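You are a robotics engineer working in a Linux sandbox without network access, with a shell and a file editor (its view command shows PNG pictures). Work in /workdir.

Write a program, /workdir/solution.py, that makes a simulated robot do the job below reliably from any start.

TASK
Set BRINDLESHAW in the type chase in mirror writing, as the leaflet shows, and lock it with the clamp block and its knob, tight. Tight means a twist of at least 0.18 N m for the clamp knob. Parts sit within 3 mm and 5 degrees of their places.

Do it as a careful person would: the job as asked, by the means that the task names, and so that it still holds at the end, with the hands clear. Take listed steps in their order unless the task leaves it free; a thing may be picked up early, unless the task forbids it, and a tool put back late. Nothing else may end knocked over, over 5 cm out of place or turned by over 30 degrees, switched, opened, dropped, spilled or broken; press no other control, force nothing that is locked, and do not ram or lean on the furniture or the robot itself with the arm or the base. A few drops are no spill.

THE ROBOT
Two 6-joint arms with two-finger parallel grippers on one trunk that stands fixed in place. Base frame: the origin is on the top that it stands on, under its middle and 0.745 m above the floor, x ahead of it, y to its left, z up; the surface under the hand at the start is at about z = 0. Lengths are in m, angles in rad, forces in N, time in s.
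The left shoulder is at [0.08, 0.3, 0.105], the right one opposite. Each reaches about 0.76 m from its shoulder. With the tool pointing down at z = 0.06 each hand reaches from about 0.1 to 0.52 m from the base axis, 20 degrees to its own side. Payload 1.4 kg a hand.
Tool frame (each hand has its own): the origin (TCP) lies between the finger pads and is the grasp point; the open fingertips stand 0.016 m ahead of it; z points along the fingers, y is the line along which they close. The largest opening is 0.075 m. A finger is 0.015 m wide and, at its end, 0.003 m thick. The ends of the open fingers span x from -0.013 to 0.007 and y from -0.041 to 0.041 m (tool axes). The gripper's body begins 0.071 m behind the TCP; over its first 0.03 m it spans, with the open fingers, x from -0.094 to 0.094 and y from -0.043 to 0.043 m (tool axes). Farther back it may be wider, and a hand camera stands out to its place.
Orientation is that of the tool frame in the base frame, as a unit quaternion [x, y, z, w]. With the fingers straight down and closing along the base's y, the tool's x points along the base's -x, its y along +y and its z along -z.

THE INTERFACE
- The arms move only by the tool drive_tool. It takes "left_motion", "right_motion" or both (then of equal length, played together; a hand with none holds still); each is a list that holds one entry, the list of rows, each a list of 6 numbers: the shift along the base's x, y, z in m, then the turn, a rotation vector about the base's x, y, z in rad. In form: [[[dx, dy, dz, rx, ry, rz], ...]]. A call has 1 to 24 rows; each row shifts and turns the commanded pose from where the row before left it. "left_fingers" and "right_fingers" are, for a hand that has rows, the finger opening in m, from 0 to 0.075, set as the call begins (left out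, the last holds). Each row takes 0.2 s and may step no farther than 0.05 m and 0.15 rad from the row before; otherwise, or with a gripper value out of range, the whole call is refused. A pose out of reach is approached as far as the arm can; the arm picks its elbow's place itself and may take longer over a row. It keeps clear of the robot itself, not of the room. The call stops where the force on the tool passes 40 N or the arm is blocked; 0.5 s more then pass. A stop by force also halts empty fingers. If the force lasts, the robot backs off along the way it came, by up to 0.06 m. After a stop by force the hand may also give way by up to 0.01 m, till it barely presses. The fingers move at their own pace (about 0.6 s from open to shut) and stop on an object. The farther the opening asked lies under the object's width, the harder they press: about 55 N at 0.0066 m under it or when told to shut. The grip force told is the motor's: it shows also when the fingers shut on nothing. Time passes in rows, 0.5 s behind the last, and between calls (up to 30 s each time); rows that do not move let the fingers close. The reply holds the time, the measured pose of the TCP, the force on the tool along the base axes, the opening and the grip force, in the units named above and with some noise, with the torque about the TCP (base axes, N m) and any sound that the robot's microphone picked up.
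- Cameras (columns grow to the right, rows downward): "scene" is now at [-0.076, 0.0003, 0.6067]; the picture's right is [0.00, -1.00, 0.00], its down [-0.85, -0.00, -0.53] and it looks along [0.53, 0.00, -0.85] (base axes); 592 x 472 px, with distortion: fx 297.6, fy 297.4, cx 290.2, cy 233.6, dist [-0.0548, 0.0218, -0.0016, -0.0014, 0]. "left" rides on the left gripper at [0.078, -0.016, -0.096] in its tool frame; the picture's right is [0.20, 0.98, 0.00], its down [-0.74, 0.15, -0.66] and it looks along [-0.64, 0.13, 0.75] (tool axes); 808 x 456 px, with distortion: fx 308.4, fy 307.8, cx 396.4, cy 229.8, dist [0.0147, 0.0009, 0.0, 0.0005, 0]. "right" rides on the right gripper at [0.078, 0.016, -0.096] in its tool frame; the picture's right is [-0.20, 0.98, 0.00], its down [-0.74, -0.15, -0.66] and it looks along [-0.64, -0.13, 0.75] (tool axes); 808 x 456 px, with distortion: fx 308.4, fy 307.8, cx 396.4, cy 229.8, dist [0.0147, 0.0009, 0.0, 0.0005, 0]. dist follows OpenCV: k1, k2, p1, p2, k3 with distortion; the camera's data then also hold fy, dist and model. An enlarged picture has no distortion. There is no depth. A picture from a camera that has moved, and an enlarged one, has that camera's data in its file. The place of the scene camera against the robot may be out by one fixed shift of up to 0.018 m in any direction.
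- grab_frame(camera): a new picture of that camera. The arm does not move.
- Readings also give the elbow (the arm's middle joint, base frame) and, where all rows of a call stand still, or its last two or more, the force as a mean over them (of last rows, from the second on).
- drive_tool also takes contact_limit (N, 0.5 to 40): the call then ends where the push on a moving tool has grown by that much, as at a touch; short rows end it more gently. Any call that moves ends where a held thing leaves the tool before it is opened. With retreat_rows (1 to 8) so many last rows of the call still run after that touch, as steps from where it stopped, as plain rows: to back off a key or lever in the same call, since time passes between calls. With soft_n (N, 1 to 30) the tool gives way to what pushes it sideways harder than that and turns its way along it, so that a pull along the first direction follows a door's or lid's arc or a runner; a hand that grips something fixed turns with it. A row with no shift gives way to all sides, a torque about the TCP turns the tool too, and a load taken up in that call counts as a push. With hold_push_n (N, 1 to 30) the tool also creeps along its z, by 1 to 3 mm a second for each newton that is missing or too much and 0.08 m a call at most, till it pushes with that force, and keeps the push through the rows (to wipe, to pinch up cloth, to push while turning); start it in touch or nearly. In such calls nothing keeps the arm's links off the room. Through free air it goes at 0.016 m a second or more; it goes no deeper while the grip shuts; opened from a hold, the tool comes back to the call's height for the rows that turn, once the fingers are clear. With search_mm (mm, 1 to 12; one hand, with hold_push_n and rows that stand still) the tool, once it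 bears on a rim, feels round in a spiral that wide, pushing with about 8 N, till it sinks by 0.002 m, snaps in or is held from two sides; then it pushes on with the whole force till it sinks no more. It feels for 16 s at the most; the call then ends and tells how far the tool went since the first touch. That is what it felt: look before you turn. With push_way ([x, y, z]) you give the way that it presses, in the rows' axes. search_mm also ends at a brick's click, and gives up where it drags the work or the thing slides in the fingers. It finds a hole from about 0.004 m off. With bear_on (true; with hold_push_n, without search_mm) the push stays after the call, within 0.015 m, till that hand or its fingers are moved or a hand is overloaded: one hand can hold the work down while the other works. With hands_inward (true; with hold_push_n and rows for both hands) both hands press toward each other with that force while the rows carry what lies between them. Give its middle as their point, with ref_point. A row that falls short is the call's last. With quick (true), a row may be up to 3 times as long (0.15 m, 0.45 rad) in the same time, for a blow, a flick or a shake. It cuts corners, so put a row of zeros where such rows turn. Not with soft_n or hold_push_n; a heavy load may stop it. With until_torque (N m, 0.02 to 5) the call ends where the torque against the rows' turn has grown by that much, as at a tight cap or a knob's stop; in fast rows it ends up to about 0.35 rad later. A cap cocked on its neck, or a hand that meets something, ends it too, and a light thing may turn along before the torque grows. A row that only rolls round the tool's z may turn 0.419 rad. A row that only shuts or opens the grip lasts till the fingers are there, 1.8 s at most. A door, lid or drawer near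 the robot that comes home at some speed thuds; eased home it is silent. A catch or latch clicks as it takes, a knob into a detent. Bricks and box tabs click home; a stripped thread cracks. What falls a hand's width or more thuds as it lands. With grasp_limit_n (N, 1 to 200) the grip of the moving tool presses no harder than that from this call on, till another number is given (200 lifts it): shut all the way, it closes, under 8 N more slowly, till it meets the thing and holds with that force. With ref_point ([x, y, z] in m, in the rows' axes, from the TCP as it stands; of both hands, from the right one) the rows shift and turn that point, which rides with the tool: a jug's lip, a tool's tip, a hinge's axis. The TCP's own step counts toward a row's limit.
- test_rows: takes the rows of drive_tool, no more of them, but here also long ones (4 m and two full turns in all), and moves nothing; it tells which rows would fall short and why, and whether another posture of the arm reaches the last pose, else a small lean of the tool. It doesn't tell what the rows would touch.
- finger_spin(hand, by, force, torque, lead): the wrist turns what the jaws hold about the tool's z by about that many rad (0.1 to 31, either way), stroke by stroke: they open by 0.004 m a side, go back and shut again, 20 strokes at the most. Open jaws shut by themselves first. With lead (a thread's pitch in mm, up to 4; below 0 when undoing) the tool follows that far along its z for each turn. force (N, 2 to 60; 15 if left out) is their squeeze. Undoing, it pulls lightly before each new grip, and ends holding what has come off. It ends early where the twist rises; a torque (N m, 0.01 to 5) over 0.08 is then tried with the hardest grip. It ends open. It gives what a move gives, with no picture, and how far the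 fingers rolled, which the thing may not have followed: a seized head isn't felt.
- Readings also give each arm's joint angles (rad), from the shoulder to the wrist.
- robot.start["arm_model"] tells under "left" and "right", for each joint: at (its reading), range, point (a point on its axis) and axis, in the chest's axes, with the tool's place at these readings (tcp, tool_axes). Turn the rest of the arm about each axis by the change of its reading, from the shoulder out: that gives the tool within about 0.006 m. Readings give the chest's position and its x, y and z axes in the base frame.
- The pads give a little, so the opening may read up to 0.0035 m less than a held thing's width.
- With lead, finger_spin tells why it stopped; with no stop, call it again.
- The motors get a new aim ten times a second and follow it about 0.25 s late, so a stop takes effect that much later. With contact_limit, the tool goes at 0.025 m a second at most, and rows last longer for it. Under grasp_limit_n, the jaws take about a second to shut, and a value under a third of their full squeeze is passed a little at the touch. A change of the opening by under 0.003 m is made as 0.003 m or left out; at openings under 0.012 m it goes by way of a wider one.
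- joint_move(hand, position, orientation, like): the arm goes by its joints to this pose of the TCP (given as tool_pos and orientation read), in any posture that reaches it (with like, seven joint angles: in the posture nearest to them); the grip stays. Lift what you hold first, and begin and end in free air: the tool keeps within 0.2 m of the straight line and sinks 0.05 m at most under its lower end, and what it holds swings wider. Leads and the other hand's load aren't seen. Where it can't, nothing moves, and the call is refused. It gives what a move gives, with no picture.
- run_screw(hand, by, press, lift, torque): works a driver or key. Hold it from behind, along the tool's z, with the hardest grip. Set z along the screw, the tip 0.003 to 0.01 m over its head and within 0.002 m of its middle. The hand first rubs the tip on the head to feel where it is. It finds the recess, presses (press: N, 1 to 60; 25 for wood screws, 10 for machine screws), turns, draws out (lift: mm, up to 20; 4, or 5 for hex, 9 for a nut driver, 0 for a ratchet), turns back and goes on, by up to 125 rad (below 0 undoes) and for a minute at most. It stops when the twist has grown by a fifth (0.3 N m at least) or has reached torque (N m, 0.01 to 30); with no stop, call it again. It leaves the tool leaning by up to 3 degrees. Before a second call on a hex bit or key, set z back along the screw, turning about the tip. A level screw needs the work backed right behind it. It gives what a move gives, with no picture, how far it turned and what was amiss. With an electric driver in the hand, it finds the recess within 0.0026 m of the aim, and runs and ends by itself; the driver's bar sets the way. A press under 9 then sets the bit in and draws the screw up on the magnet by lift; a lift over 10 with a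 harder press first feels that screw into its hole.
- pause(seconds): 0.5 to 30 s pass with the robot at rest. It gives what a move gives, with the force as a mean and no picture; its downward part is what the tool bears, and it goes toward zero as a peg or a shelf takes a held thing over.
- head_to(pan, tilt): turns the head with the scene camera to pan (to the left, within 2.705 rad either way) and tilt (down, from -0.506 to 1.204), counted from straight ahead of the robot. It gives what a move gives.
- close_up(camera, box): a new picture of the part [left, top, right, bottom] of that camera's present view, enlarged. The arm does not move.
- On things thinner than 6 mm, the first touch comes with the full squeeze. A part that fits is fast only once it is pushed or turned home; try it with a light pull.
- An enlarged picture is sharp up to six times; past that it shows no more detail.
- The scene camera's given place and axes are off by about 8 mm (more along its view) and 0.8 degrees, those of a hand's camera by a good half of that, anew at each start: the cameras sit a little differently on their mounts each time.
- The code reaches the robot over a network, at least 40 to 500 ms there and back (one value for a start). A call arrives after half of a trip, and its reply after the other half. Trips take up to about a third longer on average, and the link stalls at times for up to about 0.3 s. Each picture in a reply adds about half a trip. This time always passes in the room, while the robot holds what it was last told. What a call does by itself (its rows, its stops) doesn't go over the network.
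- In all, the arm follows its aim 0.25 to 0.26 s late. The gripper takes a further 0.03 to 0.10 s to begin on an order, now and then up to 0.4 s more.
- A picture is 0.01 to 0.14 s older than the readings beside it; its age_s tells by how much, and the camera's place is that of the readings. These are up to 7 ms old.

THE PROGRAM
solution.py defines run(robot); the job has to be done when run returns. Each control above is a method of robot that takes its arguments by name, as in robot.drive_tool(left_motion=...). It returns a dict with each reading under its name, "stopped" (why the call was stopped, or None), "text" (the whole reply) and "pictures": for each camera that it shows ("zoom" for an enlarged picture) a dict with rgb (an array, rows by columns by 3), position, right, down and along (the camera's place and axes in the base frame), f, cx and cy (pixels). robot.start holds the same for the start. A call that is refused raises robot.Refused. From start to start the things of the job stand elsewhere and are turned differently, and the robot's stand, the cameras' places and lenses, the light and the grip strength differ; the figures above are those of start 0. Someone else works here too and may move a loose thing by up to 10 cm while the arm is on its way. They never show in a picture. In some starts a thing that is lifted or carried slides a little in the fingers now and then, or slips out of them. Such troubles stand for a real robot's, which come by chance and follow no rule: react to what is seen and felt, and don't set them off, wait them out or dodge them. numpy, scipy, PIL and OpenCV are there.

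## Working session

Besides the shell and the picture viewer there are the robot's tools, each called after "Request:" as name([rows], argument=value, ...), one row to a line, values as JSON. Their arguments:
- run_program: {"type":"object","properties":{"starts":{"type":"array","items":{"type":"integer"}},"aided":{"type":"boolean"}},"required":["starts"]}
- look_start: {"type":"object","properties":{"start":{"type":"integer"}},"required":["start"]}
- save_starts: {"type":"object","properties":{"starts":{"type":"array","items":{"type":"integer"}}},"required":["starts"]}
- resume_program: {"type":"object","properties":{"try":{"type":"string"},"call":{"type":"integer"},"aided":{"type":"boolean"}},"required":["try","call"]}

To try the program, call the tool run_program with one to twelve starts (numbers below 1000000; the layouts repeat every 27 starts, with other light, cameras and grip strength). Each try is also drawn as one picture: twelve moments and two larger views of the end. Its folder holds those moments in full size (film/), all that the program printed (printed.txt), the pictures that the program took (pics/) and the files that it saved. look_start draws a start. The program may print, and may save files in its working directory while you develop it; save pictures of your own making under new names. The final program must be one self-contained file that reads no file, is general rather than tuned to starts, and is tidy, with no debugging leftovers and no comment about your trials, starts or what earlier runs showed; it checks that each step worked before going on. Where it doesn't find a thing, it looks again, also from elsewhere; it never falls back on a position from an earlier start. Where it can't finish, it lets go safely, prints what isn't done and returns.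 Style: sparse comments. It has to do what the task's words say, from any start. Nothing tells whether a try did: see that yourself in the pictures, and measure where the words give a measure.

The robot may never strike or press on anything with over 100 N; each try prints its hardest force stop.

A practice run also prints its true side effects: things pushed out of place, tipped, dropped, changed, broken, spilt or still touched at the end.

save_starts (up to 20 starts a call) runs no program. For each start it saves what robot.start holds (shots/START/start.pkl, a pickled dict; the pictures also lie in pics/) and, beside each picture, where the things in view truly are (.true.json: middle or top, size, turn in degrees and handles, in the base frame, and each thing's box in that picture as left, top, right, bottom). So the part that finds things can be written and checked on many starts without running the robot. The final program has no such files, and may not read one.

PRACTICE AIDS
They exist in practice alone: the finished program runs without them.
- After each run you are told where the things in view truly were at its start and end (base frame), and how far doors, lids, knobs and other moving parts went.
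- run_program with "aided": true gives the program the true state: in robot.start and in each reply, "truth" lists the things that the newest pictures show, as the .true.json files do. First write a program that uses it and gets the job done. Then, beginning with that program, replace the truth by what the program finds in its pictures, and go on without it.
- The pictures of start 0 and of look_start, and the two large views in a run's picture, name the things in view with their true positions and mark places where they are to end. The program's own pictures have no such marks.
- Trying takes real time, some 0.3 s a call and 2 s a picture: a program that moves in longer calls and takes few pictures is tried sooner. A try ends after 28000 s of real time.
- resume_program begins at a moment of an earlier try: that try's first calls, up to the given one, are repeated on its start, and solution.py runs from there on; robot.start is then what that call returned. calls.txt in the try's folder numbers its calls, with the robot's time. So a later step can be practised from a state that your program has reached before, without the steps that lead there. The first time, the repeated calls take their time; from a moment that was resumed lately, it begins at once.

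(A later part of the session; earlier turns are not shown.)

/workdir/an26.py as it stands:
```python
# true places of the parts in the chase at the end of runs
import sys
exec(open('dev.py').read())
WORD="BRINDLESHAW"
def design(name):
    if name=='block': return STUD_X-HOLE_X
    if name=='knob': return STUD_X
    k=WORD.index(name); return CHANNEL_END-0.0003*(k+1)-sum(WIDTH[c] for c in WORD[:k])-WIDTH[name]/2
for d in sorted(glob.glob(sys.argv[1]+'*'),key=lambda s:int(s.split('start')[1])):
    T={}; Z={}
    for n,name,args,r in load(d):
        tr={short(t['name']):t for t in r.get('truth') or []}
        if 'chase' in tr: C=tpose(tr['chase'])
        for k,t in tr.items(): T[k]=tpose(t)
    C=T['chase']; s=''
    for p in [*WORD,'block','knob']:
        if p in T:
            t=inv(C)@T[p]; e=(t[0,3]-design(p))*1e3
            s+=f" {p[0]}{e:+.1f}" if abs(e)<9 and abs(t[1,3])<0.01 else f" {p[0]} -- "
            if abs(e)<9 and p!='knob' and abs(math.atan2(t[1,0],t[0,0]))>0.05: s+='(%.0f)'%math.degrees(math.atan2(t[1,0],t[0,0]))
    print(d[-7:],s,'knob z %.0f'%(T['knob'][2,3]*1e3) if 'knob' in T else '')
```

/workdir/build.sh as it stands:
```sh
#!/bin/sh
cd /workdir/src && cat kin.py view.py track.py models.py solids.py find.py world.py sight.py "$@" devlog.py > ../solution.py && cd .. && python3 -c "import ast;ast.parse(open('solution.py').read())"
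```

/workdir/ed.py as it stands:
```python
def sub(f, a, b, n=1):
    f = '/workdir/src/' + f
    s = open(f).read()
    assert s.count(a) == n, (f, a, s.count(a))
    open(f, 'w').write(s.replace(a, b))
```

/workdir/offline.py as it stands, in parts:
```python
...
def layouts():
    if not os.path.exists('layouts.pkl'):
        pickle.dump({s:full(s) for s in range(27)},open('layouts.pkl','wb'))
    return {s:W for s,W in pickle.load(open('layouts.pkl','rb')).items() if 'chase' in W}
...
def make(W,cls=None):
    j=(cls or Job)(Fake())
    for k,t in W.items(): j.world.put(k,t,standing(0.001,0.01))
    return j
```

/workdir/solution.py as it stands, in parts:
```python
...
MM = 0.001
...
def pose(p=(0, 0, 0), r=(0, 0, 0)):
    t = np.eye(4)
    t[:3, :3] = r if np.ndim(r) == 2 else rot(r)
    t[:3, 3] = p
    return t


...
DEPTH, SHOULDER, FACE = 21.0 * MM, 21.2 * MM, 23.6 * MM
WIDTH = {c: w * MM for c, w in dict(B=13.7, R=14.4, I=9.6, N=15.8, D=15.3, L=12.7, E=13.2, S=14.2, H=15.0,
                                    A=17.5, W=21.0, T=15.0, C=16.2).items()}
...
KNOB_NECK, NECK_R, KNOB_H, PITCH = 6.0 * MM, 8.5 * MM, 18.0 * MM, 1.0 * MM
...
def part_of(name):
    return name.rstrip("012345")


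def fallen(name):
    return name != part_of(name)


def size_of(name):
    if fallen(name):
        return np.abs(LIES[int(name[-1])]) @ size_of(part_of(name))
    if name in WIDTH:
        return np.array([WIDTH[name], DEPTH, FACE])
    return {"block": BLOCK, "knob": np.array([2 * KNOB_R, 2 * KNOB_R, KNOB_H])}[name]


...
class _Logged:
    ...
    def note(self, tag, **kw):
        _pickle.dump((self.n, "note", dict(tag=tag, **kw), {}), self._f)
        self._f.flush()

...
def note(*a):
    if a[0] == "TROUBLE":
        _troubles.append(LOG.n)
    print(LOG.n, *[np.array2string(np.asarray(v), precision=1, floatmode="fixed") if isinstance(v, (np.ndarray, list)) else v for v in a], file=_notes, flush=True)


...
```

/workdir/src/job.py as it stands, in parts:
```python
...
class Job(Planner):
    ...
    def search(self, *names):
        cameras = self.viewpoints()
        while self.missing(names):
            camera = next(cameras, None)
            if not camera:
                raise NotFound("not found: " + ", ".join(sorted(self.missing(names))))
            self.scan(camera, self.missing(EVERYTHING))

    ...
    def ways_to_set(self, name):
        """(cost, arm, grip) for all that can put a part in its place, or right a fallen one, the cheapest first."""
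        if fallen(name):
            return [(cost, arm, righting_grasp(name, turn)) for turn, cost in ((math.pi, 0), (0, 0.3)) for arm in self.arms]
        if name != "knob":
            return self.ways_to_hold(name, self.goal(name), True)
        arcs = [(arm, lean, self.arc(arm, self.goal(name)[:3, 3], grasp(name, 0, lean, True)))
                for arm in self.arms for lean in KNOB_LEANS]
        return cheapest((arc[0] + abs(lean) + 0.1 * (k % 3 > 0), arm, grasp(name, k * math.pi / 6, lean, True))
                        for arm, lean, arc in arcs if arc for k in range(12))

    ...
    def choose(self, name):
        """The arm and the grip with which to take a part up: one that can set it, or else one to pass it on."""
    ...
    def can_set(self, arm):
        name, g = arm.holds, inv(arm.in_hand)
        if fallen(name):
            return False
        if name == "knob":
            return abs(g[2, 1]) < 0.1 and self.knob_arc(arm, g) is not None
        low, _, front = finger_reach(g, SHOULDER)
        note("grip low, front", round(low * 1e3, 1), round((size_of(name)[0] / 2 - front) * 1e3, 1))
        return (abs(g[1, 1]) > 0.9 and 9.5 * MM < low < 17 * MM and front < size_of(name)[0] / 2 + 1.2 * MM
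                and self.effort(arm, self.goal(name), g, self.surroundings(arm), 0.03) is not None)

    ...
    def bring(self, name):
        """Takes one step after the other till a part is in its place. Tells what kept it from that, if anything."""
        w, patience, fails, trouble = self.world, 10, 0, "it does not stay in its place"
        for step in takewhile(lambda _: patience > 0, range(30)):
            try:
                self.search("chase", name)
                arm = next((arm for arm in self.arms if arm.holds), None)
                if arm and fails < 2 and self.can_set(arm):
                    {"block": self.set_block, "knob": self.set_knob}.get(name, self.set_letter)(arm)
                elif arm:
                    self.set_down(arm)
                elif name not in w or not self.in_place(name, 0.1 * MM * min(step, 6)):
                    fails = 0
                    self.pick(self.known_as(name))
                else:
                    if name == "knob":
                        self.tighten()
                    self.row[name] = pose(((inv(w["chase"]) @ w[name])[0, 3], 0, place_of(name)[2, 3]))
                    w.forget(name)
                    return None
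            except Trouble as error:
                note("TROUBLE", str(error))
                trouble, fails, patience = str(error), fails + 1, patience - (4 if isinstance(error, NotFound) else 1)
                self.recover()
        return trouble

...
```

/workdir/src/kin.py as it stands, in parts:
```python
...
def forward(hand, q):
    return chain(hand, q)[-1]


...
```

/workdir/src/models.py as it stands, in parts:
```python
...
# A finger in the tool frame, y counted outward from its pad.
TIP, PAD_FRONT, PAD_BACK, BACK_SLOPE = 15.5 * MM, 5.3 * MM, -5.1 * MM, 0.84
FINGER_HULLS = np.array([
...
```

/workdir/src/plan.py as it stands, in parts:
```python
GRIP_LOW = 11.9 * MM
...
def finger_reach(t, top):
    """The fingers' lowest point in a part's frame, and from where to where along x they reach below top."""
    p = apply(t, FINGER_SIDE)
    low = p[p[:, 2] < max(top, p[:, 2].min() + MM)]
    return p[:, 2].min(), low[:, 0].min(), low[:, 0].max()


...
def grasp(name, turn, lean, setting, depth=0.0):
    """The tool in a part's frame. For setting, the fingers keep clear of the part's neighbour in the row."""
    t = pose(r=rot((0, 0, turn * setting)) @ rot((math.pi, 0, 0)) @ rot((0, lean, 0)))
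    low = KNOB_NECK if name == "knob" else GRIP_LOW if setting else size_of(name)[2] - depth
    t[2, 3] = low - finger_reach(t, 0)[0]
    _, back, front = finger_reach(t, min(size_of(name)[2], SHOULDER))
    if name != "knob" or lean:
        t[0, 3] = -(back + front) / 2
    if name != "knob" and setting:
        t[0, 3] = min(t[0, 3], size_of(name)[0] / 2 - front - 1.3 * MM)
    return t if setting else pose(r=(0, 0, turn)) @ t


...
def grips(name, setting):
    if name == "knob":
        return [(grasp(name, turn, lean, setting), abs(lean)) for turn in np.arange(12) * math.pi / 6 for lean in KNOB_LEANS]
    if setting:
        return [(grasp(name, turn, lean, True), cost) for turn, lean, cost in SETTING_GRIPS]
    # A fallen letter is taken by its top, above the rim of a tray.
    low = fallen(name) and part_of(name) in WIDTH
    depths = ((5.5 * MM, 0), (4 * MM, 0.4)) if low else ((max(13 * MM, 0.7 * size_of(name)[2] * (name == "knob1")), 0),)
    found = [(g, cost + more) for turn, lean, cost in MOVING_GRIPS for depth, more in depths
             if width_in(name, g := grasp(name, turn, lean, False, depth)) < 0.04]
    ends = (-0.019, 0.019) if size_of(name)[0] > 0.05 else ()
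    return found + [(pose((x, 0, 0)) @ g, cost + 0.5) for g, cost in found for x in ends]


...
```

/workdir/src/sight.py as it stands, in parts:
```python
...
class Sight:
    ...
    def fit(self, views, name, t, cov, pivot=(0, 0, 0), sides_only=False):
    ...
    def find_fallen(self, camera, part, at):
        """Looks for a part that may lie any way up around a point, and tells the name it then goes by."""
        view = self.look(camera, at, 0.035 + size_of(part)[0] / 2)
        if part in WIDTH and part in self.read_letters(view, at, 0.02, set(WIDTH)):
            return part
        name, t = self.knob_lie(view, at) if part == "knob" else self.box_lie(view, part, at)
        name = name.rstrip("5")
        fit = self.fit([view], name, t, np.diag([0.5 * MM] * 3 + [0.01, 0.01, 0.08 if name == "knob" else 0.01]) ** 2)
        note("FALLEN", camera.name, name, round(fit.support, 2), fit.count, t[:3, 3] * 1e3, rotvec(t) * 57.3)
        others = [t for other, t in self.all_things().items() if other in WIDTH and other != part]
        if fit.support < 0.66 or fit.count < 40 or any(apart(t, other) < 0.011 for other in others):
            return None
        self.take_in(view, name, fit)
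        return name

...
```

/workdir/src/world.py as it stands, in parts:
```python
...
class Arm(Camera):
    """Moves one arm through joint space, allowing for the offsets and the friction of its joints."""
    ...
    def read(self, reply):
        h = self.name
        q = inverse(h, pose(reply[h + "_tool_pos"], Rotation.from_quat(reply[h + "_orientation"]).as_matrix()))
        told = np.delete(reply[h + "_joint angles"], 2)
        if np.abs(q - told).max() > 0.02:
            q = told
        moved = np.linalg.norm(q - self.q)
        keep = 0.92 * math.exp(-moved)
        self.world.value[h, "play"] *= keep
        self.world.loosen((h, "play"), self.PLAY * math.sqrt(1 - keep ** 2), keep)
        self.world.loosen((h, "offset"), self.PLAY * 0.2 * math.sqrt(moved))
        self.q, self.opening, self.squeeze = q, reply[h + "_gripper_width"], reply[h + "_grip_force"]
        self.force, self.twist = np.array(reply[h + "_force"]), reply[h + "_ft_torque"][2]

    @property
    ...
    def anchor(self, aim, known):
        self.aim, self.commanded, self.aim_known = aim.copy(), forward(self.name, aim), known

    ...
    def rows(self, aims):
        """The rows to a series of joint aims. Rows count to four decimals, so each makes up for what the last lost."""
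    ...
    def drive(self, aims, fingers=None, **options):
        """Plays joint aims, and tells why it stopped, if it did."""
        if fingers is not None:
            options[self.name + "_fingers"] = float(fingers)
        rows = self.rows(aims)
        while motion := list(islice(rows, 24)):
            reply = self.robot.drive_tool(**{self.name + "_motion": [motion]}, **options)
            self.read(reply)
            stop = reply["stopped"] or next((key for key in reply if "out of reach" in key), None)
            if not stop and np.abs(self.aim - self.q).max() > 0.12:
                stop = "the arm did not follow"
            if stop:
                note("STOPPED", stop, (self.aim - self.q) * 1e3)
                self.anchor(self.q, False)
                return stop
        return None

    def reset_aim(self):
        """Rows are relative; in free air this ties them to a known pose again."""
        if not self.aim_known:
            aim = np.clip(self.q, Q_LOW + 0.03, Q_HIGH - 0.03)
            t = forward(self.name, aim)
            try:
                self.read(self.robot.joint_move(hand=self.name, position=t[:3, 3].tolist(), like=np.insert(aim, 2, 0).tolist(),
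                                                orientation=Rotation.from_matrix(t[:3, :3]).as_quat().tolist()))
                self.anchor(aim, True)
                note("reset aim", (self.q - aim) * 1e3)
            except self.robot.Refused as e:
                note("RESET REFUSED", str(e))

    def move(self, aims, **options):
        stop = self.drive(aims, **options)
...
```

```bash
cd /workdir; python3 - <<'E'
from ed import sub
sub('job.py','9.5 * MM < low','8.5 * MM < low')
sub('sight.py','''        if fit.support < 0.66 or fit.count < 40 or''','''        if fit.support < (0.6 if name == "knob4" else 0.66) or fit.count < 40 or''')
sub('plan.py','''    low = KNOB_NECK if name == "knob" else GRIP_LOW if setting else size_of(name)[2] - depth
    t[2, 3] = low - finger_reach(t, 0)[0]
    _, back, front = finger_reach(t, min(size_of(name)[2], SHOULDER))
    if name != "knob" or lean:
        t[0, 3] = -(back + front) / 2
    if name != "knob" and setting:
        t[0, 3] = min(t[0, 3], size_of(name)[0] / 2 - front - 1.3 * MM)
    return t if setting else pose(r=(0, 0, turn)) @ t
''','''    t[2, 3] = (GRIP_LOW if setting else size_of(name)[2] - depth) - finger_reach(t, 0)[0]
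    _, back, front = finger_reach(t, min(size_of(name)[2], SHOULDER))
    if name != "knob" or lean:
        t[0, 3] = -(back + front) / 2
    if setting:
        t[0, 3] = min(t[0, 3], size_of(name)[0] / 2 - front - 1.3 * MM)
    return t if setting else pose(r=(0, 0, turn)) @ t


def knob_grasp(turn, lean):
    return grasp("knob", turn, lean, False, KNOB_H - KNOB_NECK)
''')
sub('plan.py','''[(grasp(name, turn, lean, setting), abs(lean)) for''','''[(knob_grasp(turn, lean), abs(lean)) for''')
sub('plan.py','''    # A fallen letter is taken by its top, above the rim of a tray.
    low = fallen(name) and part_of(name) in WIDTH
    depths = ((5.5 * MM, 0), (4 * MM, 0.4)) if low else ((max(13 * MM, 0.7 * size_of(name)[2] * (name == "knob1")), 0),)
''','''    depths = [(20 * MM if name == "knob1" else 13 * MM, 0)]
    if fallen(name) and part_of(name) in WIDTH:
        # A fallen letter is taken by its top, above the rim of a tray.
        depths = [(5.5 * MM, 0), (4 * MM, 0.4)]
''')
sub('job.py','grasp(name, 0, lean, True)','knob_grasp(0, lean)')
sub('job.py','grasp(name, k * math.pi / 6, lean, True)','knob_grasp(k * math.pi / 6, lean)')
sub('world.py','''            try:
                self.read(self.robot.joint_move(hand=self.name, position=t[:3, 3].tolist(), like=np.insert(aim, 2, 0).tolist(),
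                                                orientation=Rotation.from_matrix(t[:3, :3]).as_quat().tolist()))
                self.anchor(aim, True)
                note("reset aim", (self.q - aim) * 1e3)
            except self.robot.Refused as e:
                note("RESET REFUSED", str(e))
''','''            with suppress(self.robot.Refused):
                self.read(self.robot.joint_move(hand=self.name, position=t[:3, 3].tolist(), like=np.insert(aim, 2, 0).tolist(),
                                                orientation=Rotation.from_matrix(t[:3, :3]).as_quat().tolist()))
                self.anchor(aim, True)
            note("reset aim", self.aim_known, (self.q - aim) * 1e3)
''')
sub('world.py','''            reply = self.robot.drive_tool(**{self.name + "_motion": [motion]}, **options)
            self.read(reply)
            stop = reply["stopped"] or next((key for key in reply if "out of reach" in key), None)
''','''            try:
                reply = self.robot.drive_tool(**{self.name + "_motion": [motion]}, **options)
                self.read(reply)
                stop = reply["stopped"] or next((key for key in reply if "out of reach" in key), None)
            except self.robot.Refused as refusal:
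                stop = f"refused: {refusal}"
''')
sub('job.py','''            except Trouble as error:
                note("TROUBLE"''','''            except (Trouble, np.linalg.LinAlgError) as error:
                note("TROUBLE"''')
E
cat > final.py <<'E'
"""Builds the delivered file: the sources without the development notes."""
import re,ast,sys
src=''.join(open(f'/workdir/src/{f}.py').read() for f in 'kin view track models solids find world sight plan job'.split())
lines=src.split('\n')
tree=ast.parse(src); drop=set()
def dev(n): return isinstance(n,ast.Expr) and isinstance(n.value,ast.Call) and getattr(n.value.func,'id','') in ('note','show','check','devend')
for n in ast.walk(tree):
    if dev(n) or isinstance(n,ast.If) and not n.orelse and all(map(dev,n.body)):
        drop|=set(range(n.lineno-1,n.end_lineno))
out='\n'.join(l for k,l in enumerate(lines) if k not in drop)
ast.parse(out)
assert not re.search(r'\b(note|show|check|devend|state)\(|\bLOG\b|\* U\b',out)
open(sys.argv[1] if len(sys.argv)>1 else '/workdir/solution.py','w').write(out)
print(len(out.split('\n')),'lines; longest',max(map(len,out.split('\n'))))
E
python3 final.py /tmp/final.py; python3 -m pyflakes /tmp/final.py; python3 - <<'E'
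import ast,re,collections
s=open('/tmp/final.py').read(); t=ast.parse(s)
words=collections.Counter(re.findall(r'[A-Za-z_]\w*',s))
print('once:',[w for n in ast.walk(t) for w in ([n.name] if isinstance(n,(ast.FunctionDef,ast.ClassDef)) else [n.id] if isinstance(n,ast.Name) and isinstance(n.ctx,ast.Store) else [n.attr] if isinstance(n,ast.Attribute) and isinstance(n.ctx,ast.Store) else [a.asname or a.name for a in n.names] if isinstance(n,(ast.Import,ast.ImportFrom)) else []) if words[w]==1])
for f in ast.walk(t):
    if isinstance(f,ast.FunctionDef):
        st={n.id for n in ast.walk(f) if isinstance(n,ast.Name) and isinstance(n.ctx,ast.Store)}|{a.arg for a in f.args.args}
        ld={n.id for n in ast.walk(f) if isinstance(n,ast.Name) and isinstance(n.ctx,ast.Load)}
        if st-ld-{'_','self'}: print(f.name,st-ld-{'_','self'})
print(collections.Counter(len(l)//10*10 for l in s.split('\n') if len(l)>110))
print('attrs never read',{n.attr for n in ast.walk(t) if isinstance(n,ast.Attribute) and isinstance(n.ctx,ast.Store)}-{n.attr for n in ast.walk(t) if isinstance(n,ast.Attribute) and isinstance(n.ctx,ast.Load)})
E
```

```text
2177 lines; longest 136
once: ['run', '__getitem__', '__contains__', 'PAD_FRONT', 'PAD_BACK', 'BACK_SLOPE', 'force']
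card_edges {'eye'}
Counter({110: 64, 120: 27, 130: 7})
attrs never read {'force'}
python3.13: No module named pyflakes
```

```bash
cd /workdir; python3 - <<'E'
from ed import sub
sub('models.py','TIP, PAD_FRONT, PAD_BACK, BACK_SLOPE = 15.5 * MM, 5.3 * MM, -5.1 * MM, 0.84','TIP = 15.5 * MM')
sub('world.py','''        self.force, self.twist = np.array(reply[h + "_force"]), reply[h + "_ft_torque"][2]
''','''        self.twist = reply[h + "_ft_torque"][2]
''')
open('src/devlog.py','a').write('''

_read = Arm.read


def _reading(self, reply):
    _read(self, reply)
    self.force = np.array(reply[self.name + "_force"])


Arm.read = _reading
''')
E
./build.sh plan.py job.py; OMP_NUM_THREADS=1 python3 - <<'E'
exec(open('offline.py').read())
W=layouts()[9]; j=make(W)
a=j.arms[0]; q=a.q.copy()
R=list(a.rows([q+0.3,q+0.3,q,q])); print(len(R),R[-1],R[-2],np.abs(a.commanded-forward('left',q)).max())
print([ (round(c,2),arm.name) for c,arm,g in j.ways_to_set('knob')[:3]], j.choose('knob')[1])
for n in ('knob1','knob4','block1','B0','B'): print(n,len(grips(n,False)))
E
```

```text
16 [0.0, 0.0, 0.0, 0.0, -0.0, -0.0] [0.0149, 0.0085, 0.0204, -0.0487, -0.1028, 0.0028] 1.4014087700641147e-05
[(np.float64(0.86), 'right'), (np.float64(0.86), 'right'), (np.float64(0.86), 'right')] [[-0.478 -0.866  0.148 -0.002]
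 [-0.827  0.5    0.256 -0.003]
 [-0.296  0.    -0.955  0.023]
 [ 0.     0.     0.     1.   ]]
knob1 16
knob4 16
block1 8
B0 32
B 16
```

Request:
run_program(starts=[55,58,59,62,65,36], aided=true)

```text
start 55: the program ran to its end; ended at 1004 s after 677 calls; force stops 0; side effects: none; picture: runs/027_start55/film.png
truly, at the start (base frame, m): type chase middle [0.231, -0.091, 0.02], turned 1.0 degrees; letter b type middle [0.206, -0.336, 0.016], turned -99.0 degrees; letter r type middle [0.361, 0.171, 0.016], turned -70.0 degrees; letter i type middle [0.285, 0.223, 0.016], turned -70.0 degrees; letter n type middle [0.214, -0.287, 0.016], turned -99.0 degrees; letter d type middle [0.267, -0.295, 0.016], turned -99.0 degrees; letter l type middle [0.26, -0.344, 0.016], turned -99.0 degrees; letter e type middle [0.31, 0.312, 0.016], turned -70.0 degrees; letter s type middle [0.275, -0.246, 0.016], turned -99.0 degrees; letter h type middle [0.344, 0.218, 0.016], turned -70.0 degrees; letter a type middle [0.268, 0.27, 0.016], turned -70.0 degrees; letter w type middle [0.302, 0.176, 0.016], turned -70.0 degrees; clamp block middle [0.132, 0.071, 0.011], turned 114.0 degrees; clamp knob middle [0.317, 0.02, 0.009], turned -156.0 degrees; letter t type middle [0.327, 0.265, 0.016], turned -70.0 degrees; left type tray middle [0.31, 0.232, 0.006], turned -70.0 degrees
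truly, at the end (base frame, m): type chase middle [0.231, -0.091, 0.02], turned 1.0 degrees; letter b type middle [0.337, -0.089, 0.024], turned 1.0 degrees; letter r type middle [0.323, -0.089, 0.024], turned 1.0 degrees; letter i type middle [0.31, -0.089, 0.024], turned 1.0 degrees; letter n type middle [0.298, -0.09, 0.024], turned 2.0 degrees; letter d type middle [0.282, -0.09, 0.024], turned 2.0 degrees; letter l type middle [0.268, -0.091, 0.024], turned 2.0 degrees; letter e type middle [0.254, -0.091, 0.024], turned 1.0 degrees; letter s type middle [0.24, -0.092, 0.024], turned 1.0 degrees; letter h type middle [0.226, -0.092, 0.024], turned 1.0 degrees; letter a type middle [0.209, -0.092, 0.024], turned 1.0 degrees; letter w type middle [0.19, -0.092, 0.024], turned 1.0 degrees; clamp block middle [0.149, -0.093, 0.022], turned 1.0 degrees; clamp knob middle [0.134, -0.094, 0.042], turned -42.0 degrees; letter c type middle [0.252, -0.394, 0.016], turned -99.0 degrees; right type tray middle [0.237, -0.316, 0.006], turned -99.0 degrees
BRINDLESHAW is set and the knob is tight.
real seconds 819 cpu 54 calls 677 troubles at []

start 58: the program ran to its end; ended at 1365 s after 867 calls; force stops 0; side effects: none; picture: runs/027_start58/film.png
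truly, at the start (base frame, m): type chase middle [0.165, 0.035, 0.02], turned -102.0 degrees; letter b type middle [0.336, -0.285, 0.016], turned -103.0 degrees; letter r type middle [0.268, 0.276, 0.016], turned -80.0 degrees; letter i type middle [0.201, 0.341, 0.016], turned -80.0 degrees; letter n type middle [0.347, -0.236, 0.016], turned -103.0 degrees; letter d type middle [0.4, -0.248, 0.016], turned -103.0 degrees; letter l type middle [0.389, -0.297, 0.016], turned -103.0 degrees; letter s type middle [0.411, -0.199, 0.016], turned -103.0 degrees; letter h type middle [0.259, 0.325, 0.016], turned -80.0 degrees; letter w type middle [0.21, 0.291, 0.016], turned -80.0 degrees; clamp block middle [0.392, 0.167, 0.011], turned -85.0 degrees; clamp knob middle [0.141, -0.154, 0.009], turned 81.0 degrees; letter c type middle [0.378, -0.345, 0.016], turned -103.0 degrees; right type tray middle [0.368, -0.266, 0.006], turned -103.0 degrees; letter t type middle [0.25, 0.375, 0.016], turned -80.0 degrees; left type tray middle [0.228, 0.345, 0.006], turned -80.0 degrees
truly, at the end (base frame, m): type chase middle [0.165, 0.035, 0.02], turned -102.0 degrees; letter b type middle [0.143, -0.068, 0.024], turned -102.0 degrees; letter r type middle [0.146, -0.054, 0.024], turned -102.0 degrees; letter i type middle [0.149, -0.043, 0.024], turned -102.0 degrees; letter n type middle [0.152, -0.03, 0.024], turned -102.0 degrees; letter d type middle [0.155, -0.015, 0.024], turned -102.0 degrees; letter l type middle [0.157, -0.001, 0.024], turned -101.0 degrees; letter e type middle [0.16, 0.012, 0.024], turned -101.0 degrees; letter s type middle [0.163, 0.026, 0.024], turned -100.0 degrees; letter h type middle [0.166, 0.041, 0.024], turned -101.0 degrees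; letter a type middle [0.169, 0.057, 0.024], turned -101.0 degrees; letter w type middle [0.174, 0.075, 0.024], turned -101.0 degrees; clamp block middle [0.182, 0.115, 0.022], turned -102.0 degrees; clamp knob middle [0.185, 0.13, 0.042], turned -49.0 degrees; letter t type middle [0.25, 0.375, 0.016], turned -80.0 degrees; left type tray middle [0.228, 0.345, 0.006], turned -80.0 degrees
BRINDLESHAW is set and the knob is tight.
real seconds 1171 cpu 64 calls 867 troubles at [147, 239, 337, 452, 649, 695]

start 59: the program ran to its end; ended at 1219 s after 712 calls; force stops 0; side effects: none; picture: runs/027_start59/film.png
truly, at the start (base frame, m): type chase middle [0.169, 0.123, 0.02], turned -134.0 degrees; letter b type middle [0.25, -0.183, 0.016], turned -67.0 degrees; letter r type middle [0.376, 0.343, 0.016], turned -92.0 degrees; letter i type middle [0.325, 0.42, 0.016], turned -92.0 degrees; letter n type middle [0.231, -0.137, 0.016], turned -67.0 degrees; letter d type middle [0.281, -0.116, 0.016], turned -67.0 degrees; letter l type middle [0.3, -0.162, 0.016], turned -67.0 degrees; letter e type middle [0.381, 0.493, 0.016], turned -92.0 degrees; letter s type middle [0.261, -0.07, 0.016], turned -67.0 degrees; letter h type middle [0.378, 0.393, 0.016], turned -92.0 degrees; letter a type middle [0.327, 0.47, 0.016], turned -92.0 degrees; letter w type middle [0.323, 0.37, 0.016], turned -92.0 degrees; clamp block middle [0.343, 0.056, 0.011], turned -63.0 degrees; clamp knob middle [0.173, 0.292, 0.009], turned -5.0 degrees; letter c type middle [0.32, -0.208, 0.016], turned -67.0 degrees; left type tray middle [0.352, 0.419, 0.006], turned -92.0 degrees
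truly, at the end (base frame, m): type chase middle [0.169, 0.124, 0.02], turned -134.0 degrees; letter b type middle [0.096, 0.047, 0.024], turned -134.0 degrees; letter r type middle [0.105, 0.058, 0.024], turned -134.0 degrees; letter i type middle [0.114, 0.067, 0.024], turned -134.0 degrees; letter n type middle [0.122, 0.076, 0.024], turned -134.0 degrees; letter d type middle [0.134, 0.087, 0.024], turned -134.0 degrees; letter l type middle [0.143, 0.097, 0.024], turned -134.0 degrees; letter e type middle [0.153, 0.106, 0.024], turned -134.0 degrees; letter s type middle [0.162, 0.117, 0.024], turned -134.0 degrees; letter h type middle [0.172, 0.127, 0.024], turned -134.0 degrees; letter a type middle [0.184, 0.139, 0.024], turned -134.0 degrees; letter w type middle [0.197, 0.153, 0.024], turned -134.0 degrees; clamp block middle [0.226, 0.182, 0.022], turned -134.0 degrees; clamp knob middle [0.236, 0.193, 0.042], turned -110.0 degrees; left type tray middle [0.352, 0.419, 0.006], turned -92.0 degrees; letter t type middle [0.38, 0.443, 0.016], turned -92.0 degrees
BRINDLESHAW is set and the knob is tight.
real seconds 987 cpu 54 calls 712 troubles at [510, 520]

start 62: the program ran to its end; ended at 1245 s after 975 calls; force stops 0; side effects: none; picture: runs/027_start62/film.png
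truly, at the start (base frame, m): type chase middle [0.182, -0.065, 0.02], turned -114.0 degrees; letter b type middle [0.26, -0.353, 0.016], turned -113.0 degrees; letter r type middle [0.267, 0.18, 0.016], turned -107.0 degrees; letter i type middle [0.237, 0.268, 0.016], turned -107.0 degrees; letter n type middle [0.28, -0.307, 0.016], turned -113.0 degrees; letter d type middle [0.329, -0.328, 0.016], turned -113.0 degrees; letter l type middle [0.31, -0.374, 0.016], turned -113.0 degrees; letter e type middle [0.311, 0.324, 0.016], turned -107.0 degrees; letter s type middle [0.349, -0.282, 0.016], turned -113.0 degrees; letter h type middle [0.281, 0.228, 0.016], turned -107.0 degrees; letter a type middle [0.252, 0.316, 0.016], turned -107.0 degrees; letter w type middle [0.222, 0.22, 0.016], turned -107.0 degrees; clamp block middle [0.438, -0.122, 0.011], turned 42.0 degrees; clamp knob middle [0.31, -0.03, 0.009], turned 25.0 degrees; letter t type middle [0.296, 0.276, 0.016], turned -107.0 degrees; right type tray middle [0.295, -0.341, 0.006], turned -113.0 degrees
truly, at the end (base frame, m): type chase middle [0.182, -0.065, 0.02], turned -114.0 degrees; letter b type middle [0.138, -0.161, 0.024], turned -114.0 degrees; letter r type middle [0.144, -0.148, 0.024], turned -114.0 degrees; letter i type middle [0.149, -0.138, 0.024], turned -114.0 degrees; letter n type middle [0.154, -0.126, 0.024], turned -114.0 degrees; letter d type middle [0.16, -0.112, 0.024], turned -114.0 degrees; letter l type middle [0.166, -0.099, 0.024], turned -114.0 degrees; letter e type middle [0.311, 0.324, 0.016], turned -107.0 degrees; letter s type middle [0.349, -0.282, 0.016], turned -113.0 degrees; letter h type middle [0.281, 0.228, 0.016], turned -107.0 degrees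; letter a type middle [0.252, 0.316, 0.016], turned -107.0 degrees; letter w type middle [0.222, 0.22, 0.016], turned -107.0 degrees; clamp block middle [0.438, -0.122, 0.011], turned 42.0 degrees; clamp knob middle [0.31, -0.03, 0.009], turned 25.0 degrees; letter c type middle [0.291, -0.42, 0.016], turned -113.0 degrees; right type tray middle [0.295, -0.341, 0.006], turned -113.0 degrees
Not done: L, E, S, H, A, W, block, knob (not found: L).
real seconds 1230 cpu 316 calls 975 troubles at [272, 368, 667, 966]

start 65: the program ran to its end; ended at 1362 s after 861 calls; force stops 0; side effects: none; picture: runs/027_start65/film.png
truly, at the start (base frame, m): type chase middle [0.217, -0.189, 0.02], turned 96.0 degrees; letter b type middle [0.126, -0.559, 0.016], turned -85.0 degrees; letter r type middle [0.329, 0.051, 0.016], turned -75.0 degrees; letter i type middle [0.258, 0.11, 0.016], turned -75.0 degrees; letter n type middle [0.122, -0.509, 0.016], turned -85.0 degrees; letter d type middle [0.176, -0.504, 0.016], turned -85.0 degrees; letter l type middle [0.18, -0.554, 0.016], turned -85.0 degrees; letter e type middle [0.291, 0.196, 0.016], turned -75.0 degrees; letter s type middle [0.171, -0.454, 0.016], turned -85.0 degrees; letter h type middle [0.317, 0.099, 0.016], turned -75.0 degrees; letter a type middle [0.245, 0.158, 0.016], turned -75.0 degrees; letter w type middle [0.271, 0.061, 0.016], turned -75.0 degrees; clamp block middle [0.355, -0.231, 0.011], turned -93.0 degrees; clamp knob middle [0.403, -0.417, 0.009], turned -30.0 degrees; letter t type middle [0.304, 0.148, 0.016], turned -75.0 degrees; leaflet middle [0.586, -0.171, 0.133], turned -93.0 degrees
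truly, at the end (base frame, m): type chase middle [0.217, -0.188, 0.02], turned 96.0 degrees; letter b type middle [0.207, -0.083, 0.024], turned 96.0 degrees; letter r type middle [0.208, -0.097, 0.024], turned 96.0 degrees; letter i type middle [0.209, -0.109, 0.024], turned 96.0 degrees; letter n type middle [0.211, -0.122, 0.024], turned 96.0 degrees; letter d type middle [0.212, -0.137, 0.024], turned 96.0 degrees; letter l type middle [0.213, -0.151, 0.024], turned 96.0 degrees; letter e type middle [0.215, -0.164, 0.024], turned 96.0 degrees; letter s type middle [0.216, -0.178, 0.024], turned 96.0 degrees; letter h type middle [0.218, -0.192, 0.024], turned 96.0 degrees; letter a type middle [0.219, -0.209, 0.024], turned 96.0 degrees; letter w type middle [0.222, -0.229, 0.024], turned 96.0 degrees; clamp block middle [0.225, -0.269, 0.022], turned 96.0 degrees; clamp knob middle [0.227, -0.285, 0.042], turned -13.0 degrees; right type tray middle [0.151, -0.531, 0.006], turned -85.0 degrees; letter c type middle [0.185, -0.604, 0.016], turned -85.0 degrees
BRINDLESHAW is set and the knob is tight.
real seconds 1181 cpu 55 calls 861 troubles at [62, 113]

start 36: the program ran to its end; ended at 1399 s after 847 calls; force stops 0; side effects: none; picture: runs/027_start36/film.png
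truly, at the start (base frame, m): type chase middle [0.42, -0.113, 0.02], turned -91.0 degrees; letter b type middle [0.22, -0.542, 0.016], turned -63.0 degrees; letter r type middle [0.18, -0.076, 0.016], turned -113.0 degrees; letter i type middle [0.16, 0.014, 0.016], turned -113.0 degrees; letter n type middle [0.197, -0.498, 0.016], turned -63.0 degrees; letter l type middle [0.268, -0.518, 0.016], turned -63.0 degrees; letter e type middle [0.24, 0.061, 0.016], turned -113.0 degrees; letter h type middle [0.2, -0.031, 0.016], turned -113.0 degrees; letter a type middle [0.18, 0.06, 0.016], turned -113.0 degrees; letter w type middle [0.141, -0.032, 0.016], turned -113.0 degrees; clamp block middle [0.323, -0.163, 0.011], turned -168.0 degrees; clamp knob middle [0.41, -0.343, 0.009], turned -68.0 degrees; leaflet middle [0.573, -0.171, 0.133], turned -89.0 degrees; right type tray middle [0.233, -0.508, 0.006], turned -63.0 degrees; letter c type middle [0.29, -0.563, 0.016], turned -63.0 degrees; letter t type middle [0.22, 0.015, 0.016], turned -113.0 degrees
truly, at the end (base frame, m): type chase middle [0.419, -0.113, 0.02], turned -91.0 degrees; letter b type middle [0.418, -0.219, 0.024], turned -91.0 degrees; letter r type middle [0.418, -0.205, 0.024], turned -91.0 degrees; letter i type middle [0.418, -0.192, 0.024], turned -91.0 degrees; letter n type middle [0.418, -0.179, 0.024], turned -91.0 degrees; letter d type middle [0.419, -0.164, 0.024], turned -91.0 degrees; letter l type middle [0.419, -0.15, 0.024], turned -91.0 degrees; letter e type middle [0.419, -0.137, 0.024], turned -91.0 degrees; letter s type middle [0.419, -0.123, 0.024], turned -91.0 degrees; letter h type middle [0.42, -0.108, 0.024], turned -91.0 degrees; letter a type middle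 [0.42, -0.092, 0.024], turned -91.0 degrees; letter w type middle [0.42, -0.073, 0.024], turned -91.0 degrees; clamp block middle [0.421, -0.031, 0.022], turned -91.0 degrees; clamp knob middle [0.421, -0.016, 0.042], turned -8.0 degrees; right type tray middle [0.233, -0.508, 0.006], turned -63.0 degrees; letter c type middle [0.29, -0.563, 0.016], turned -63.0 degrees
BRINDLESHAW is set and the knob is tight.
real seconds 1221 cpu 55 calls 847 troubles at [457]
```

```bash
cd /workdir; python3 an26.py runs/027_; for s in 58 59 62 65 36; do echo == $s; grep -E "TROUBLE|STOPPED|MOVED|WRONG|FALLEN|ASKEW" runs/027_start$s/notes.txt | cut -c1-170 | head -24; done; grep -h -m1 " final 0.0" runs/027_*/notes.txt | cut -c1-100
```

```text
start36  B-0.3 R+0.1 I-0.6 N-0.6 D+0.2 L+0.5 E+0.8 S+0.8 H+0.7 A+1.2 W+1.8 b+0.4 k+0.5 knob z 33
start55  B-0.3 R+0.1 I-0.6 N+0.4 D+0.2 L+0.5 E-0.2 S-0.2 H+0.7 A+0.2 W+0.8 b+0.4 k+0.5 knob z 33
start58  B-0.9 R-0.9 I+0.0 N-0.3 D+0.2 L+0.4 E+0.3 S-0.0 H-0.4 A-0.1 W+0.8 b+0.7 k+0.4 knob z 33
start59  B-0.2 R+0.0 I-0.4 N+0.6 D+0.2 L+1.0 E+0.8 S+0.7 H+1.4 A+1.0 W+1.5 b+1.1 k+1.3 knob z 33
start62  B-0.7 R-0.6 I+0.5 N+0.5 D+1.1 L+1.1 E --  S --  H --  A --  W --  b --  k --  knob z 0
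start65  B-0.8 R-0.5 I-0.2 N-0.4 D+0.5 L+0.7 E+0.9 S+0.8 H+1.6 A+1.1 W+0.5 b+1.1 k-0.0 knob z 33
== 58
74 MOVED 921 B
147 STOPPED stopped in row 11 (left hand): the held thing left the tool; the commanded pose is now the measured one [ 902.4  295.0 -250.8 -267.0   90.4  731.4]
147 TROUBLE stopped in row 11 (left hand): the held thing left the tool; the commanded pose is now the measured one
239 STOPPED stopped in row 6 (right hand): the held thing left the tool; the commanded pose is now the measured one [ 687.3 -138.3  143.3  -93.7   93.6  683.1]
239 TROUBLE stopped in row 6 (right hand): the held thing left the tool; the commanded pose is now the measured one
337 TROUBLE E cannot be set from here
452 STOPPED stopped in row 5 (left hand): the held thing left the tool; the commanded pose is now the measured one [  5.1 -13.5 -19.2  12.7   4.4  11.7]
452 TROUBLE stopped in row 5 (left hand): the held thing left the tool; the commanded pose is now the measured one
649 TROUBLE knob does not come to rest over its place
695 TROUBLE knob does not come to rest over its place
845 STOPPED stopped in row 13 (left hand): the torque grew by the amount asked; the commanded pose is now the measured one [   41.7  -184.8   156.1    81.4    63.5 -1070.
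== 59
47 MOVED 123 D
47 MOVED 65 L
47 MOVED 55 N
47 MOVED 46 C
510 STOPPED left hand out of reach, approached as far as the arm can [-10.9 -17.9  23.3 -17.4  23.0  57.0]
510 TROUBLE left hand out of reach, approached as far as the arm can
519 MOVED 57 knob
520 STOPPED left hand out of reach, approached as far as the arm can [ 25.0  37.4  69.2 -67.0  37.3  41.4]
520 TROUBLE left hand out of reach, approached as far as the arm can
668 STOPPED stopped in row 18 (left hand): the held thing left the tool; the commanded pose is now the measured one [ -15.7  -92.7   92.2   54.7  107.3 -531.9]
691 STOPPED stopped in row 15 (left hand): the held thing left the tool; the commanded pose is now the measured one [  10.1 -140.3  133.8   61.2   94.1 -802.9]
== 62
18 MOVED 43 card
272 TROUBLE L is not seen in the chase
280 FALLEN right L4 0.0 6 [130.0   0.7   3.3] [ 20.2 -20.2  88.3]
291 FALLEN scene L0 0.39 77 [861.0 371.3   7.1] [ -33.4    4.0 -159.5]
318 FALLEN scene L0 0.43 101 [619.3 709.4  11.7] [  -2.2    1.4 -172.8]
368 TROUBLE L is not where it was
390 FALLEN scene L2 0.4 63 [697.7 345.3   9.4] [-17.0  21.1 -77.2]
391 FALLEN scene L0 0.41 103 [688.4 768.2   7.7] [  -0.8    0.0 -147.7]
454 FALLEN left L 0.76 25 [161.3 -97.8  10.9] [  -0.6   -0.6 -114.4]
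455 FALLEN left L 0.56 93 [ 288.0 -429.8   -1.9] [ 1.2 -0.3 66.3]
527 FALLEN left L 0.52 102 [215.5 226.7   3.8] [  0.9  -0.1 162.7]
538 FALLEN left L 0.85 50 [240.9 328.9   3.8] [  -0.6    2.2 -107.8]
546 FALLEN scene L2 0.42 83 [685.8 717.4  15.3] [ -32.7   16.0 -121.9]
562 FALLEN left L 0.89 16 [ 159.7 -102.6   14.3] [  -1.7   -0.9 -113.9]
573 FALLEN left L 0.85 26 [ 162.1 -104.2   15.5] [  -1.0   -1.6 -113.9]
582 FALLEN left L1 0.45 16 [-443.2  761.3    6.6] [  0.3   0.2 -34.6]
606 FALLEN right L4 0.43 49 [ 273.5 -457.6    2.3] [ -2.9 -23.2 -30.5]
607 FALLEN right L0 0.57 85 [ 370.5 -266.3    1.6] [ -17.7  -18.9 -120.8]
618 FALLEN right L4 0.0 6 [ 120.4 -563.3    3.3] [  8.0 -24.5   0.0]
650 FALLEN right L4 0.48 44 [261.1 156.8   6.3] [-31.3 -44.6 140.0]
659 FALLEN right L 0.0 8 [  95.3 -601.3    5.5] [-20.8 -15.1  -0.3]
667 TROUBLE not found: L
736 FALLEN left L4 0.0 11 [360.9 262.2   3.9] [ 15.0 -22.0 -30.9]
749 FALLEN left L 0.76 24 [162.7 -99.2  12.0] [  -0.4   -0.8 -114.4]
== 65
62 STOPPED stopped in row 5 (right hand): the held thing left the tool; the commanded pose is now the measured one [ -2.5 -13.4 -23.0  21.8  -2.4  -5.2]
62 TROUBLE stopped in row 5 (right hand): the held thing left the tool; the commanded pose is now the measured one
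113 STOPPED stopped in row 6 (left hand): the held thing left the tool; the commanded pose is now the measured one [ -4.2  -9.7 -15.2  14.8  -5.7  -4.9]
113 TROUBLE stopped in row 6 (left hand): the held thing left the tool; the commanded pose is now the measured one
== 36
457 TROUBLE H is not seen in the chase
739 STOPPED stopped in row 18 (right hand): the held thing left the tool; the commanded pose is now the measured one [ 13.4   5.9   7.3  62.8 -46.6   4.7]
754 STOPPED stopped in row 15 (right hand): the held thing left the tool; the commanded pose is now the measured one [ 13.6  42.7 -54.6 130.8  41.6 304.9]
770 STOPPED stopped in row 14 (right hand): the held thing left the tool; the commanded pose is now the measured one [ 18.6  48.5 -68.4 178.0  63.7 417.3]
787 STOPPED stopped in row 13 (right hand): the held thing left the tool; the commanded pose is now the measured one [ 16.7  48.0 -73.1 182.3  98.9 482.6]
731 final 0.0 [2.7 2.0 1.6] 0.11 [-2.7 -3.8 -4.1  0.0  5.5 15.0] [(-91.0, [0.42, -0.113, 0.02]), (28
655 final 0.0 [-1.7 -2.7 -0.2] 0.07 [ -8.2   6.8 -11.6  -1.2  -6.8  16.6] [(1.0, [0.231, -0.091, 0.0
819 final 0.0 [-1.8  0.3 -0.2] 0.05 [  8.1   6.5  -9.7   1.8  10.4 -17.9] [(-102.0, [0.165, 0.035, 0
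656 final 0.0 [-0.6 -0.1 -0.1] 0.16 [  8.1   5.9  -8.8  -1.1   7.3 -28.6] [(-134.0, [0.169, 0.124, 0
813 final 0.0 [-3.0 -3.4 -1.3] 0.06 [ 1.3 -4.6  0.1 -7.2 -1.2 -2.4] [(96.0, [0.217, -0.189, 0.02]), 
```

```bash
cd /workdir; awk '$1>=240 && $1<=290' runs/027_start62/notes.txt | cut -c1-170
```

```text
241 follow chase 0.75 0.67 561 [-0.1  0.5  0.5 -0.0  0.1 -0.1]
241    truth chase [-0.3 -5.3  0.3 -0.3] 
241 follow D 0.85 0.81 41 [-0.7 -0.1  1.4 -0.0  0.3 -0.1]
241    truth D [-0.4 -4.8  0.7 -0.3] 
241 misjudged -0.6
241 SET D [-1.2 -0.2 -0.1  0.2  0.3  0.0]
241 direct L right 0.01 [3.1 0.0 0.0]
241 route right 0 18 0.025
243 verify right L 0.89 0.9 97 [-1.3  0.1 -2.3 -0.4 -0.9 -0.5]
243    truth L [ 3.0 -1.8 -0.6 -0.0] 
244 settle [-0.6  0.4 -0.1] [ 0.8  2.9 -1.2 -0.7  5.3  3.5]
245 settle [-0.7 -0.1 -0.2] [ 0.9  3.9 -4.5  2.3  1.0  3.5]
246 follow L 0.91 0.93 97 [-0.6 -1.0 -0.2 -0.3 -0.6  0.1]
246    truth L [ 2.8 -1.7 -0.6 -0.0] 
247 settle [-0.1  0.1  1.5] [-1.8  5.2  1.2 -3.1 -1.8  0.9]
248 follow L 0.91 0.94 97 [-0.3 -0.4 -0.3 -0.1 -0.4  0.2]
248    truth L [ 2.8 -1.7 -0.6 -0.0] 
249 at grasp [ 0.4  0.6  0.8 -0.0 -0.1 -0.1] [ 0.2  1.3 -3.1  1.3  1.1  1.8]
250 gripped 0.02 52.2
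252 held L 1 0.91 70 [ 0.2  0.2 -1.1  0.1  0.2 -0.1]
252 grip low, front 11.0 0.7
252 route right 0 18 0.025
255 follow chase 0.79 0.4 301 [ 1.7 -1.2  1.4 -0.4  0.5 -0.1]
255 SIDES ONLY 0.84
255    truth chase [-0.3 -5.4  0.3 -0.3] 
256 held L 1 0.91 70 [ 0.3 -0.1  0.5 -0.1  0.0  0.2]
256 grip low, front 10.4 1.0
257 settle [ 0.9  0.5 -0.5] [ 1.9 -5.7  3.1 -0.4 -1.7 -1.0]
258 settle [-0.5  1.3  0.6] [-2.1 -2.4  4.7 -2.2  2.3 -2.3]
259 settle [ 0.2  0.4 -2.5] [-1.8 -4.2 -5.9  8.0 -1.8  2.5]
261 held L 1 0.9 57 [-0.2  0.1 -0.2  0.1  0.2 -0.0]
261 follow chase 0.8 0.05 218 [-1.0 -0.5 -0.2 -0.3  0.3  0.0]
261 SIDES ONLY 0.8
261    truth chase [-0.3 -5.4  0.3 -0.3] 
261 IN CHASE [-5.8  0.5 12.6] [ 0.3 -0.2  0.8]
262 slide 8.0 1.0 [0.4 0.1] [0.8 0.8 2.3]
263 slide 0.0 1.8 [-0.1  0.8] [ 1.4  3.3 -0.4]
266 held L 1 0.74 27 [ 0.4 -0.1  0.6 -0.1  0.0  0.1]
266 follow chase 0.8 0.0 189 [-1.0  0.0  0.6 -0.2  0.3 -0.1]
266 SIDES ONLY 0.8
266    truth chase [-0.3 -5.4  0.3 -0.3] 
266 IN CHASE [ 1.4 -0.3  0.9] [ 0.4 -0.1 -0.5]
266 slide -0.9 1.8 [-0.3  0.9] [ 0.4 -0.1 -0.5]
272 follow chase 0.74 0.67 541 [-0.0  0.7  0.5  0.0  0.1 -0.1]
272    truth chase [-0.3 -5.4  0.3 -0.3] 
272 follow L 0.95 1.0 18 [-0.2 -0.0  0.7 -0.3 -0.0  0.1]
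272 TROUBLE L is not seen in the chase
280 FALLEN right L4 0.0 6 [130.0   0.7   3.3] [ 20.2 -20.2  88.3]
287 verify scene T 0.84 0.81 110 [-2.3  2.4 -3.4 -0.1  0.1 -1.8]
287 verify scene L 0.59 0.48 104 [ 2.0 -0.3  0.7  0.2 -0.2 -1.9]
287 verify scene L 0.25 0.27 103 [-0.1 -0.6  0.2  0.0  0.0 -3.0]
287 verify scene T 0.2 0.24 110 [-0.2  0.1  0.5 -0.0 -0.0  4.0]
287 verify scene L 0.39 0.45 94 [-0.2  0.1  0.7  0.1 -0.1 -2.3]
287 verify scene T 0.24 0.28 109 [-0.4 -1.0  1.1  0.0 -0.0 -0.9]
```

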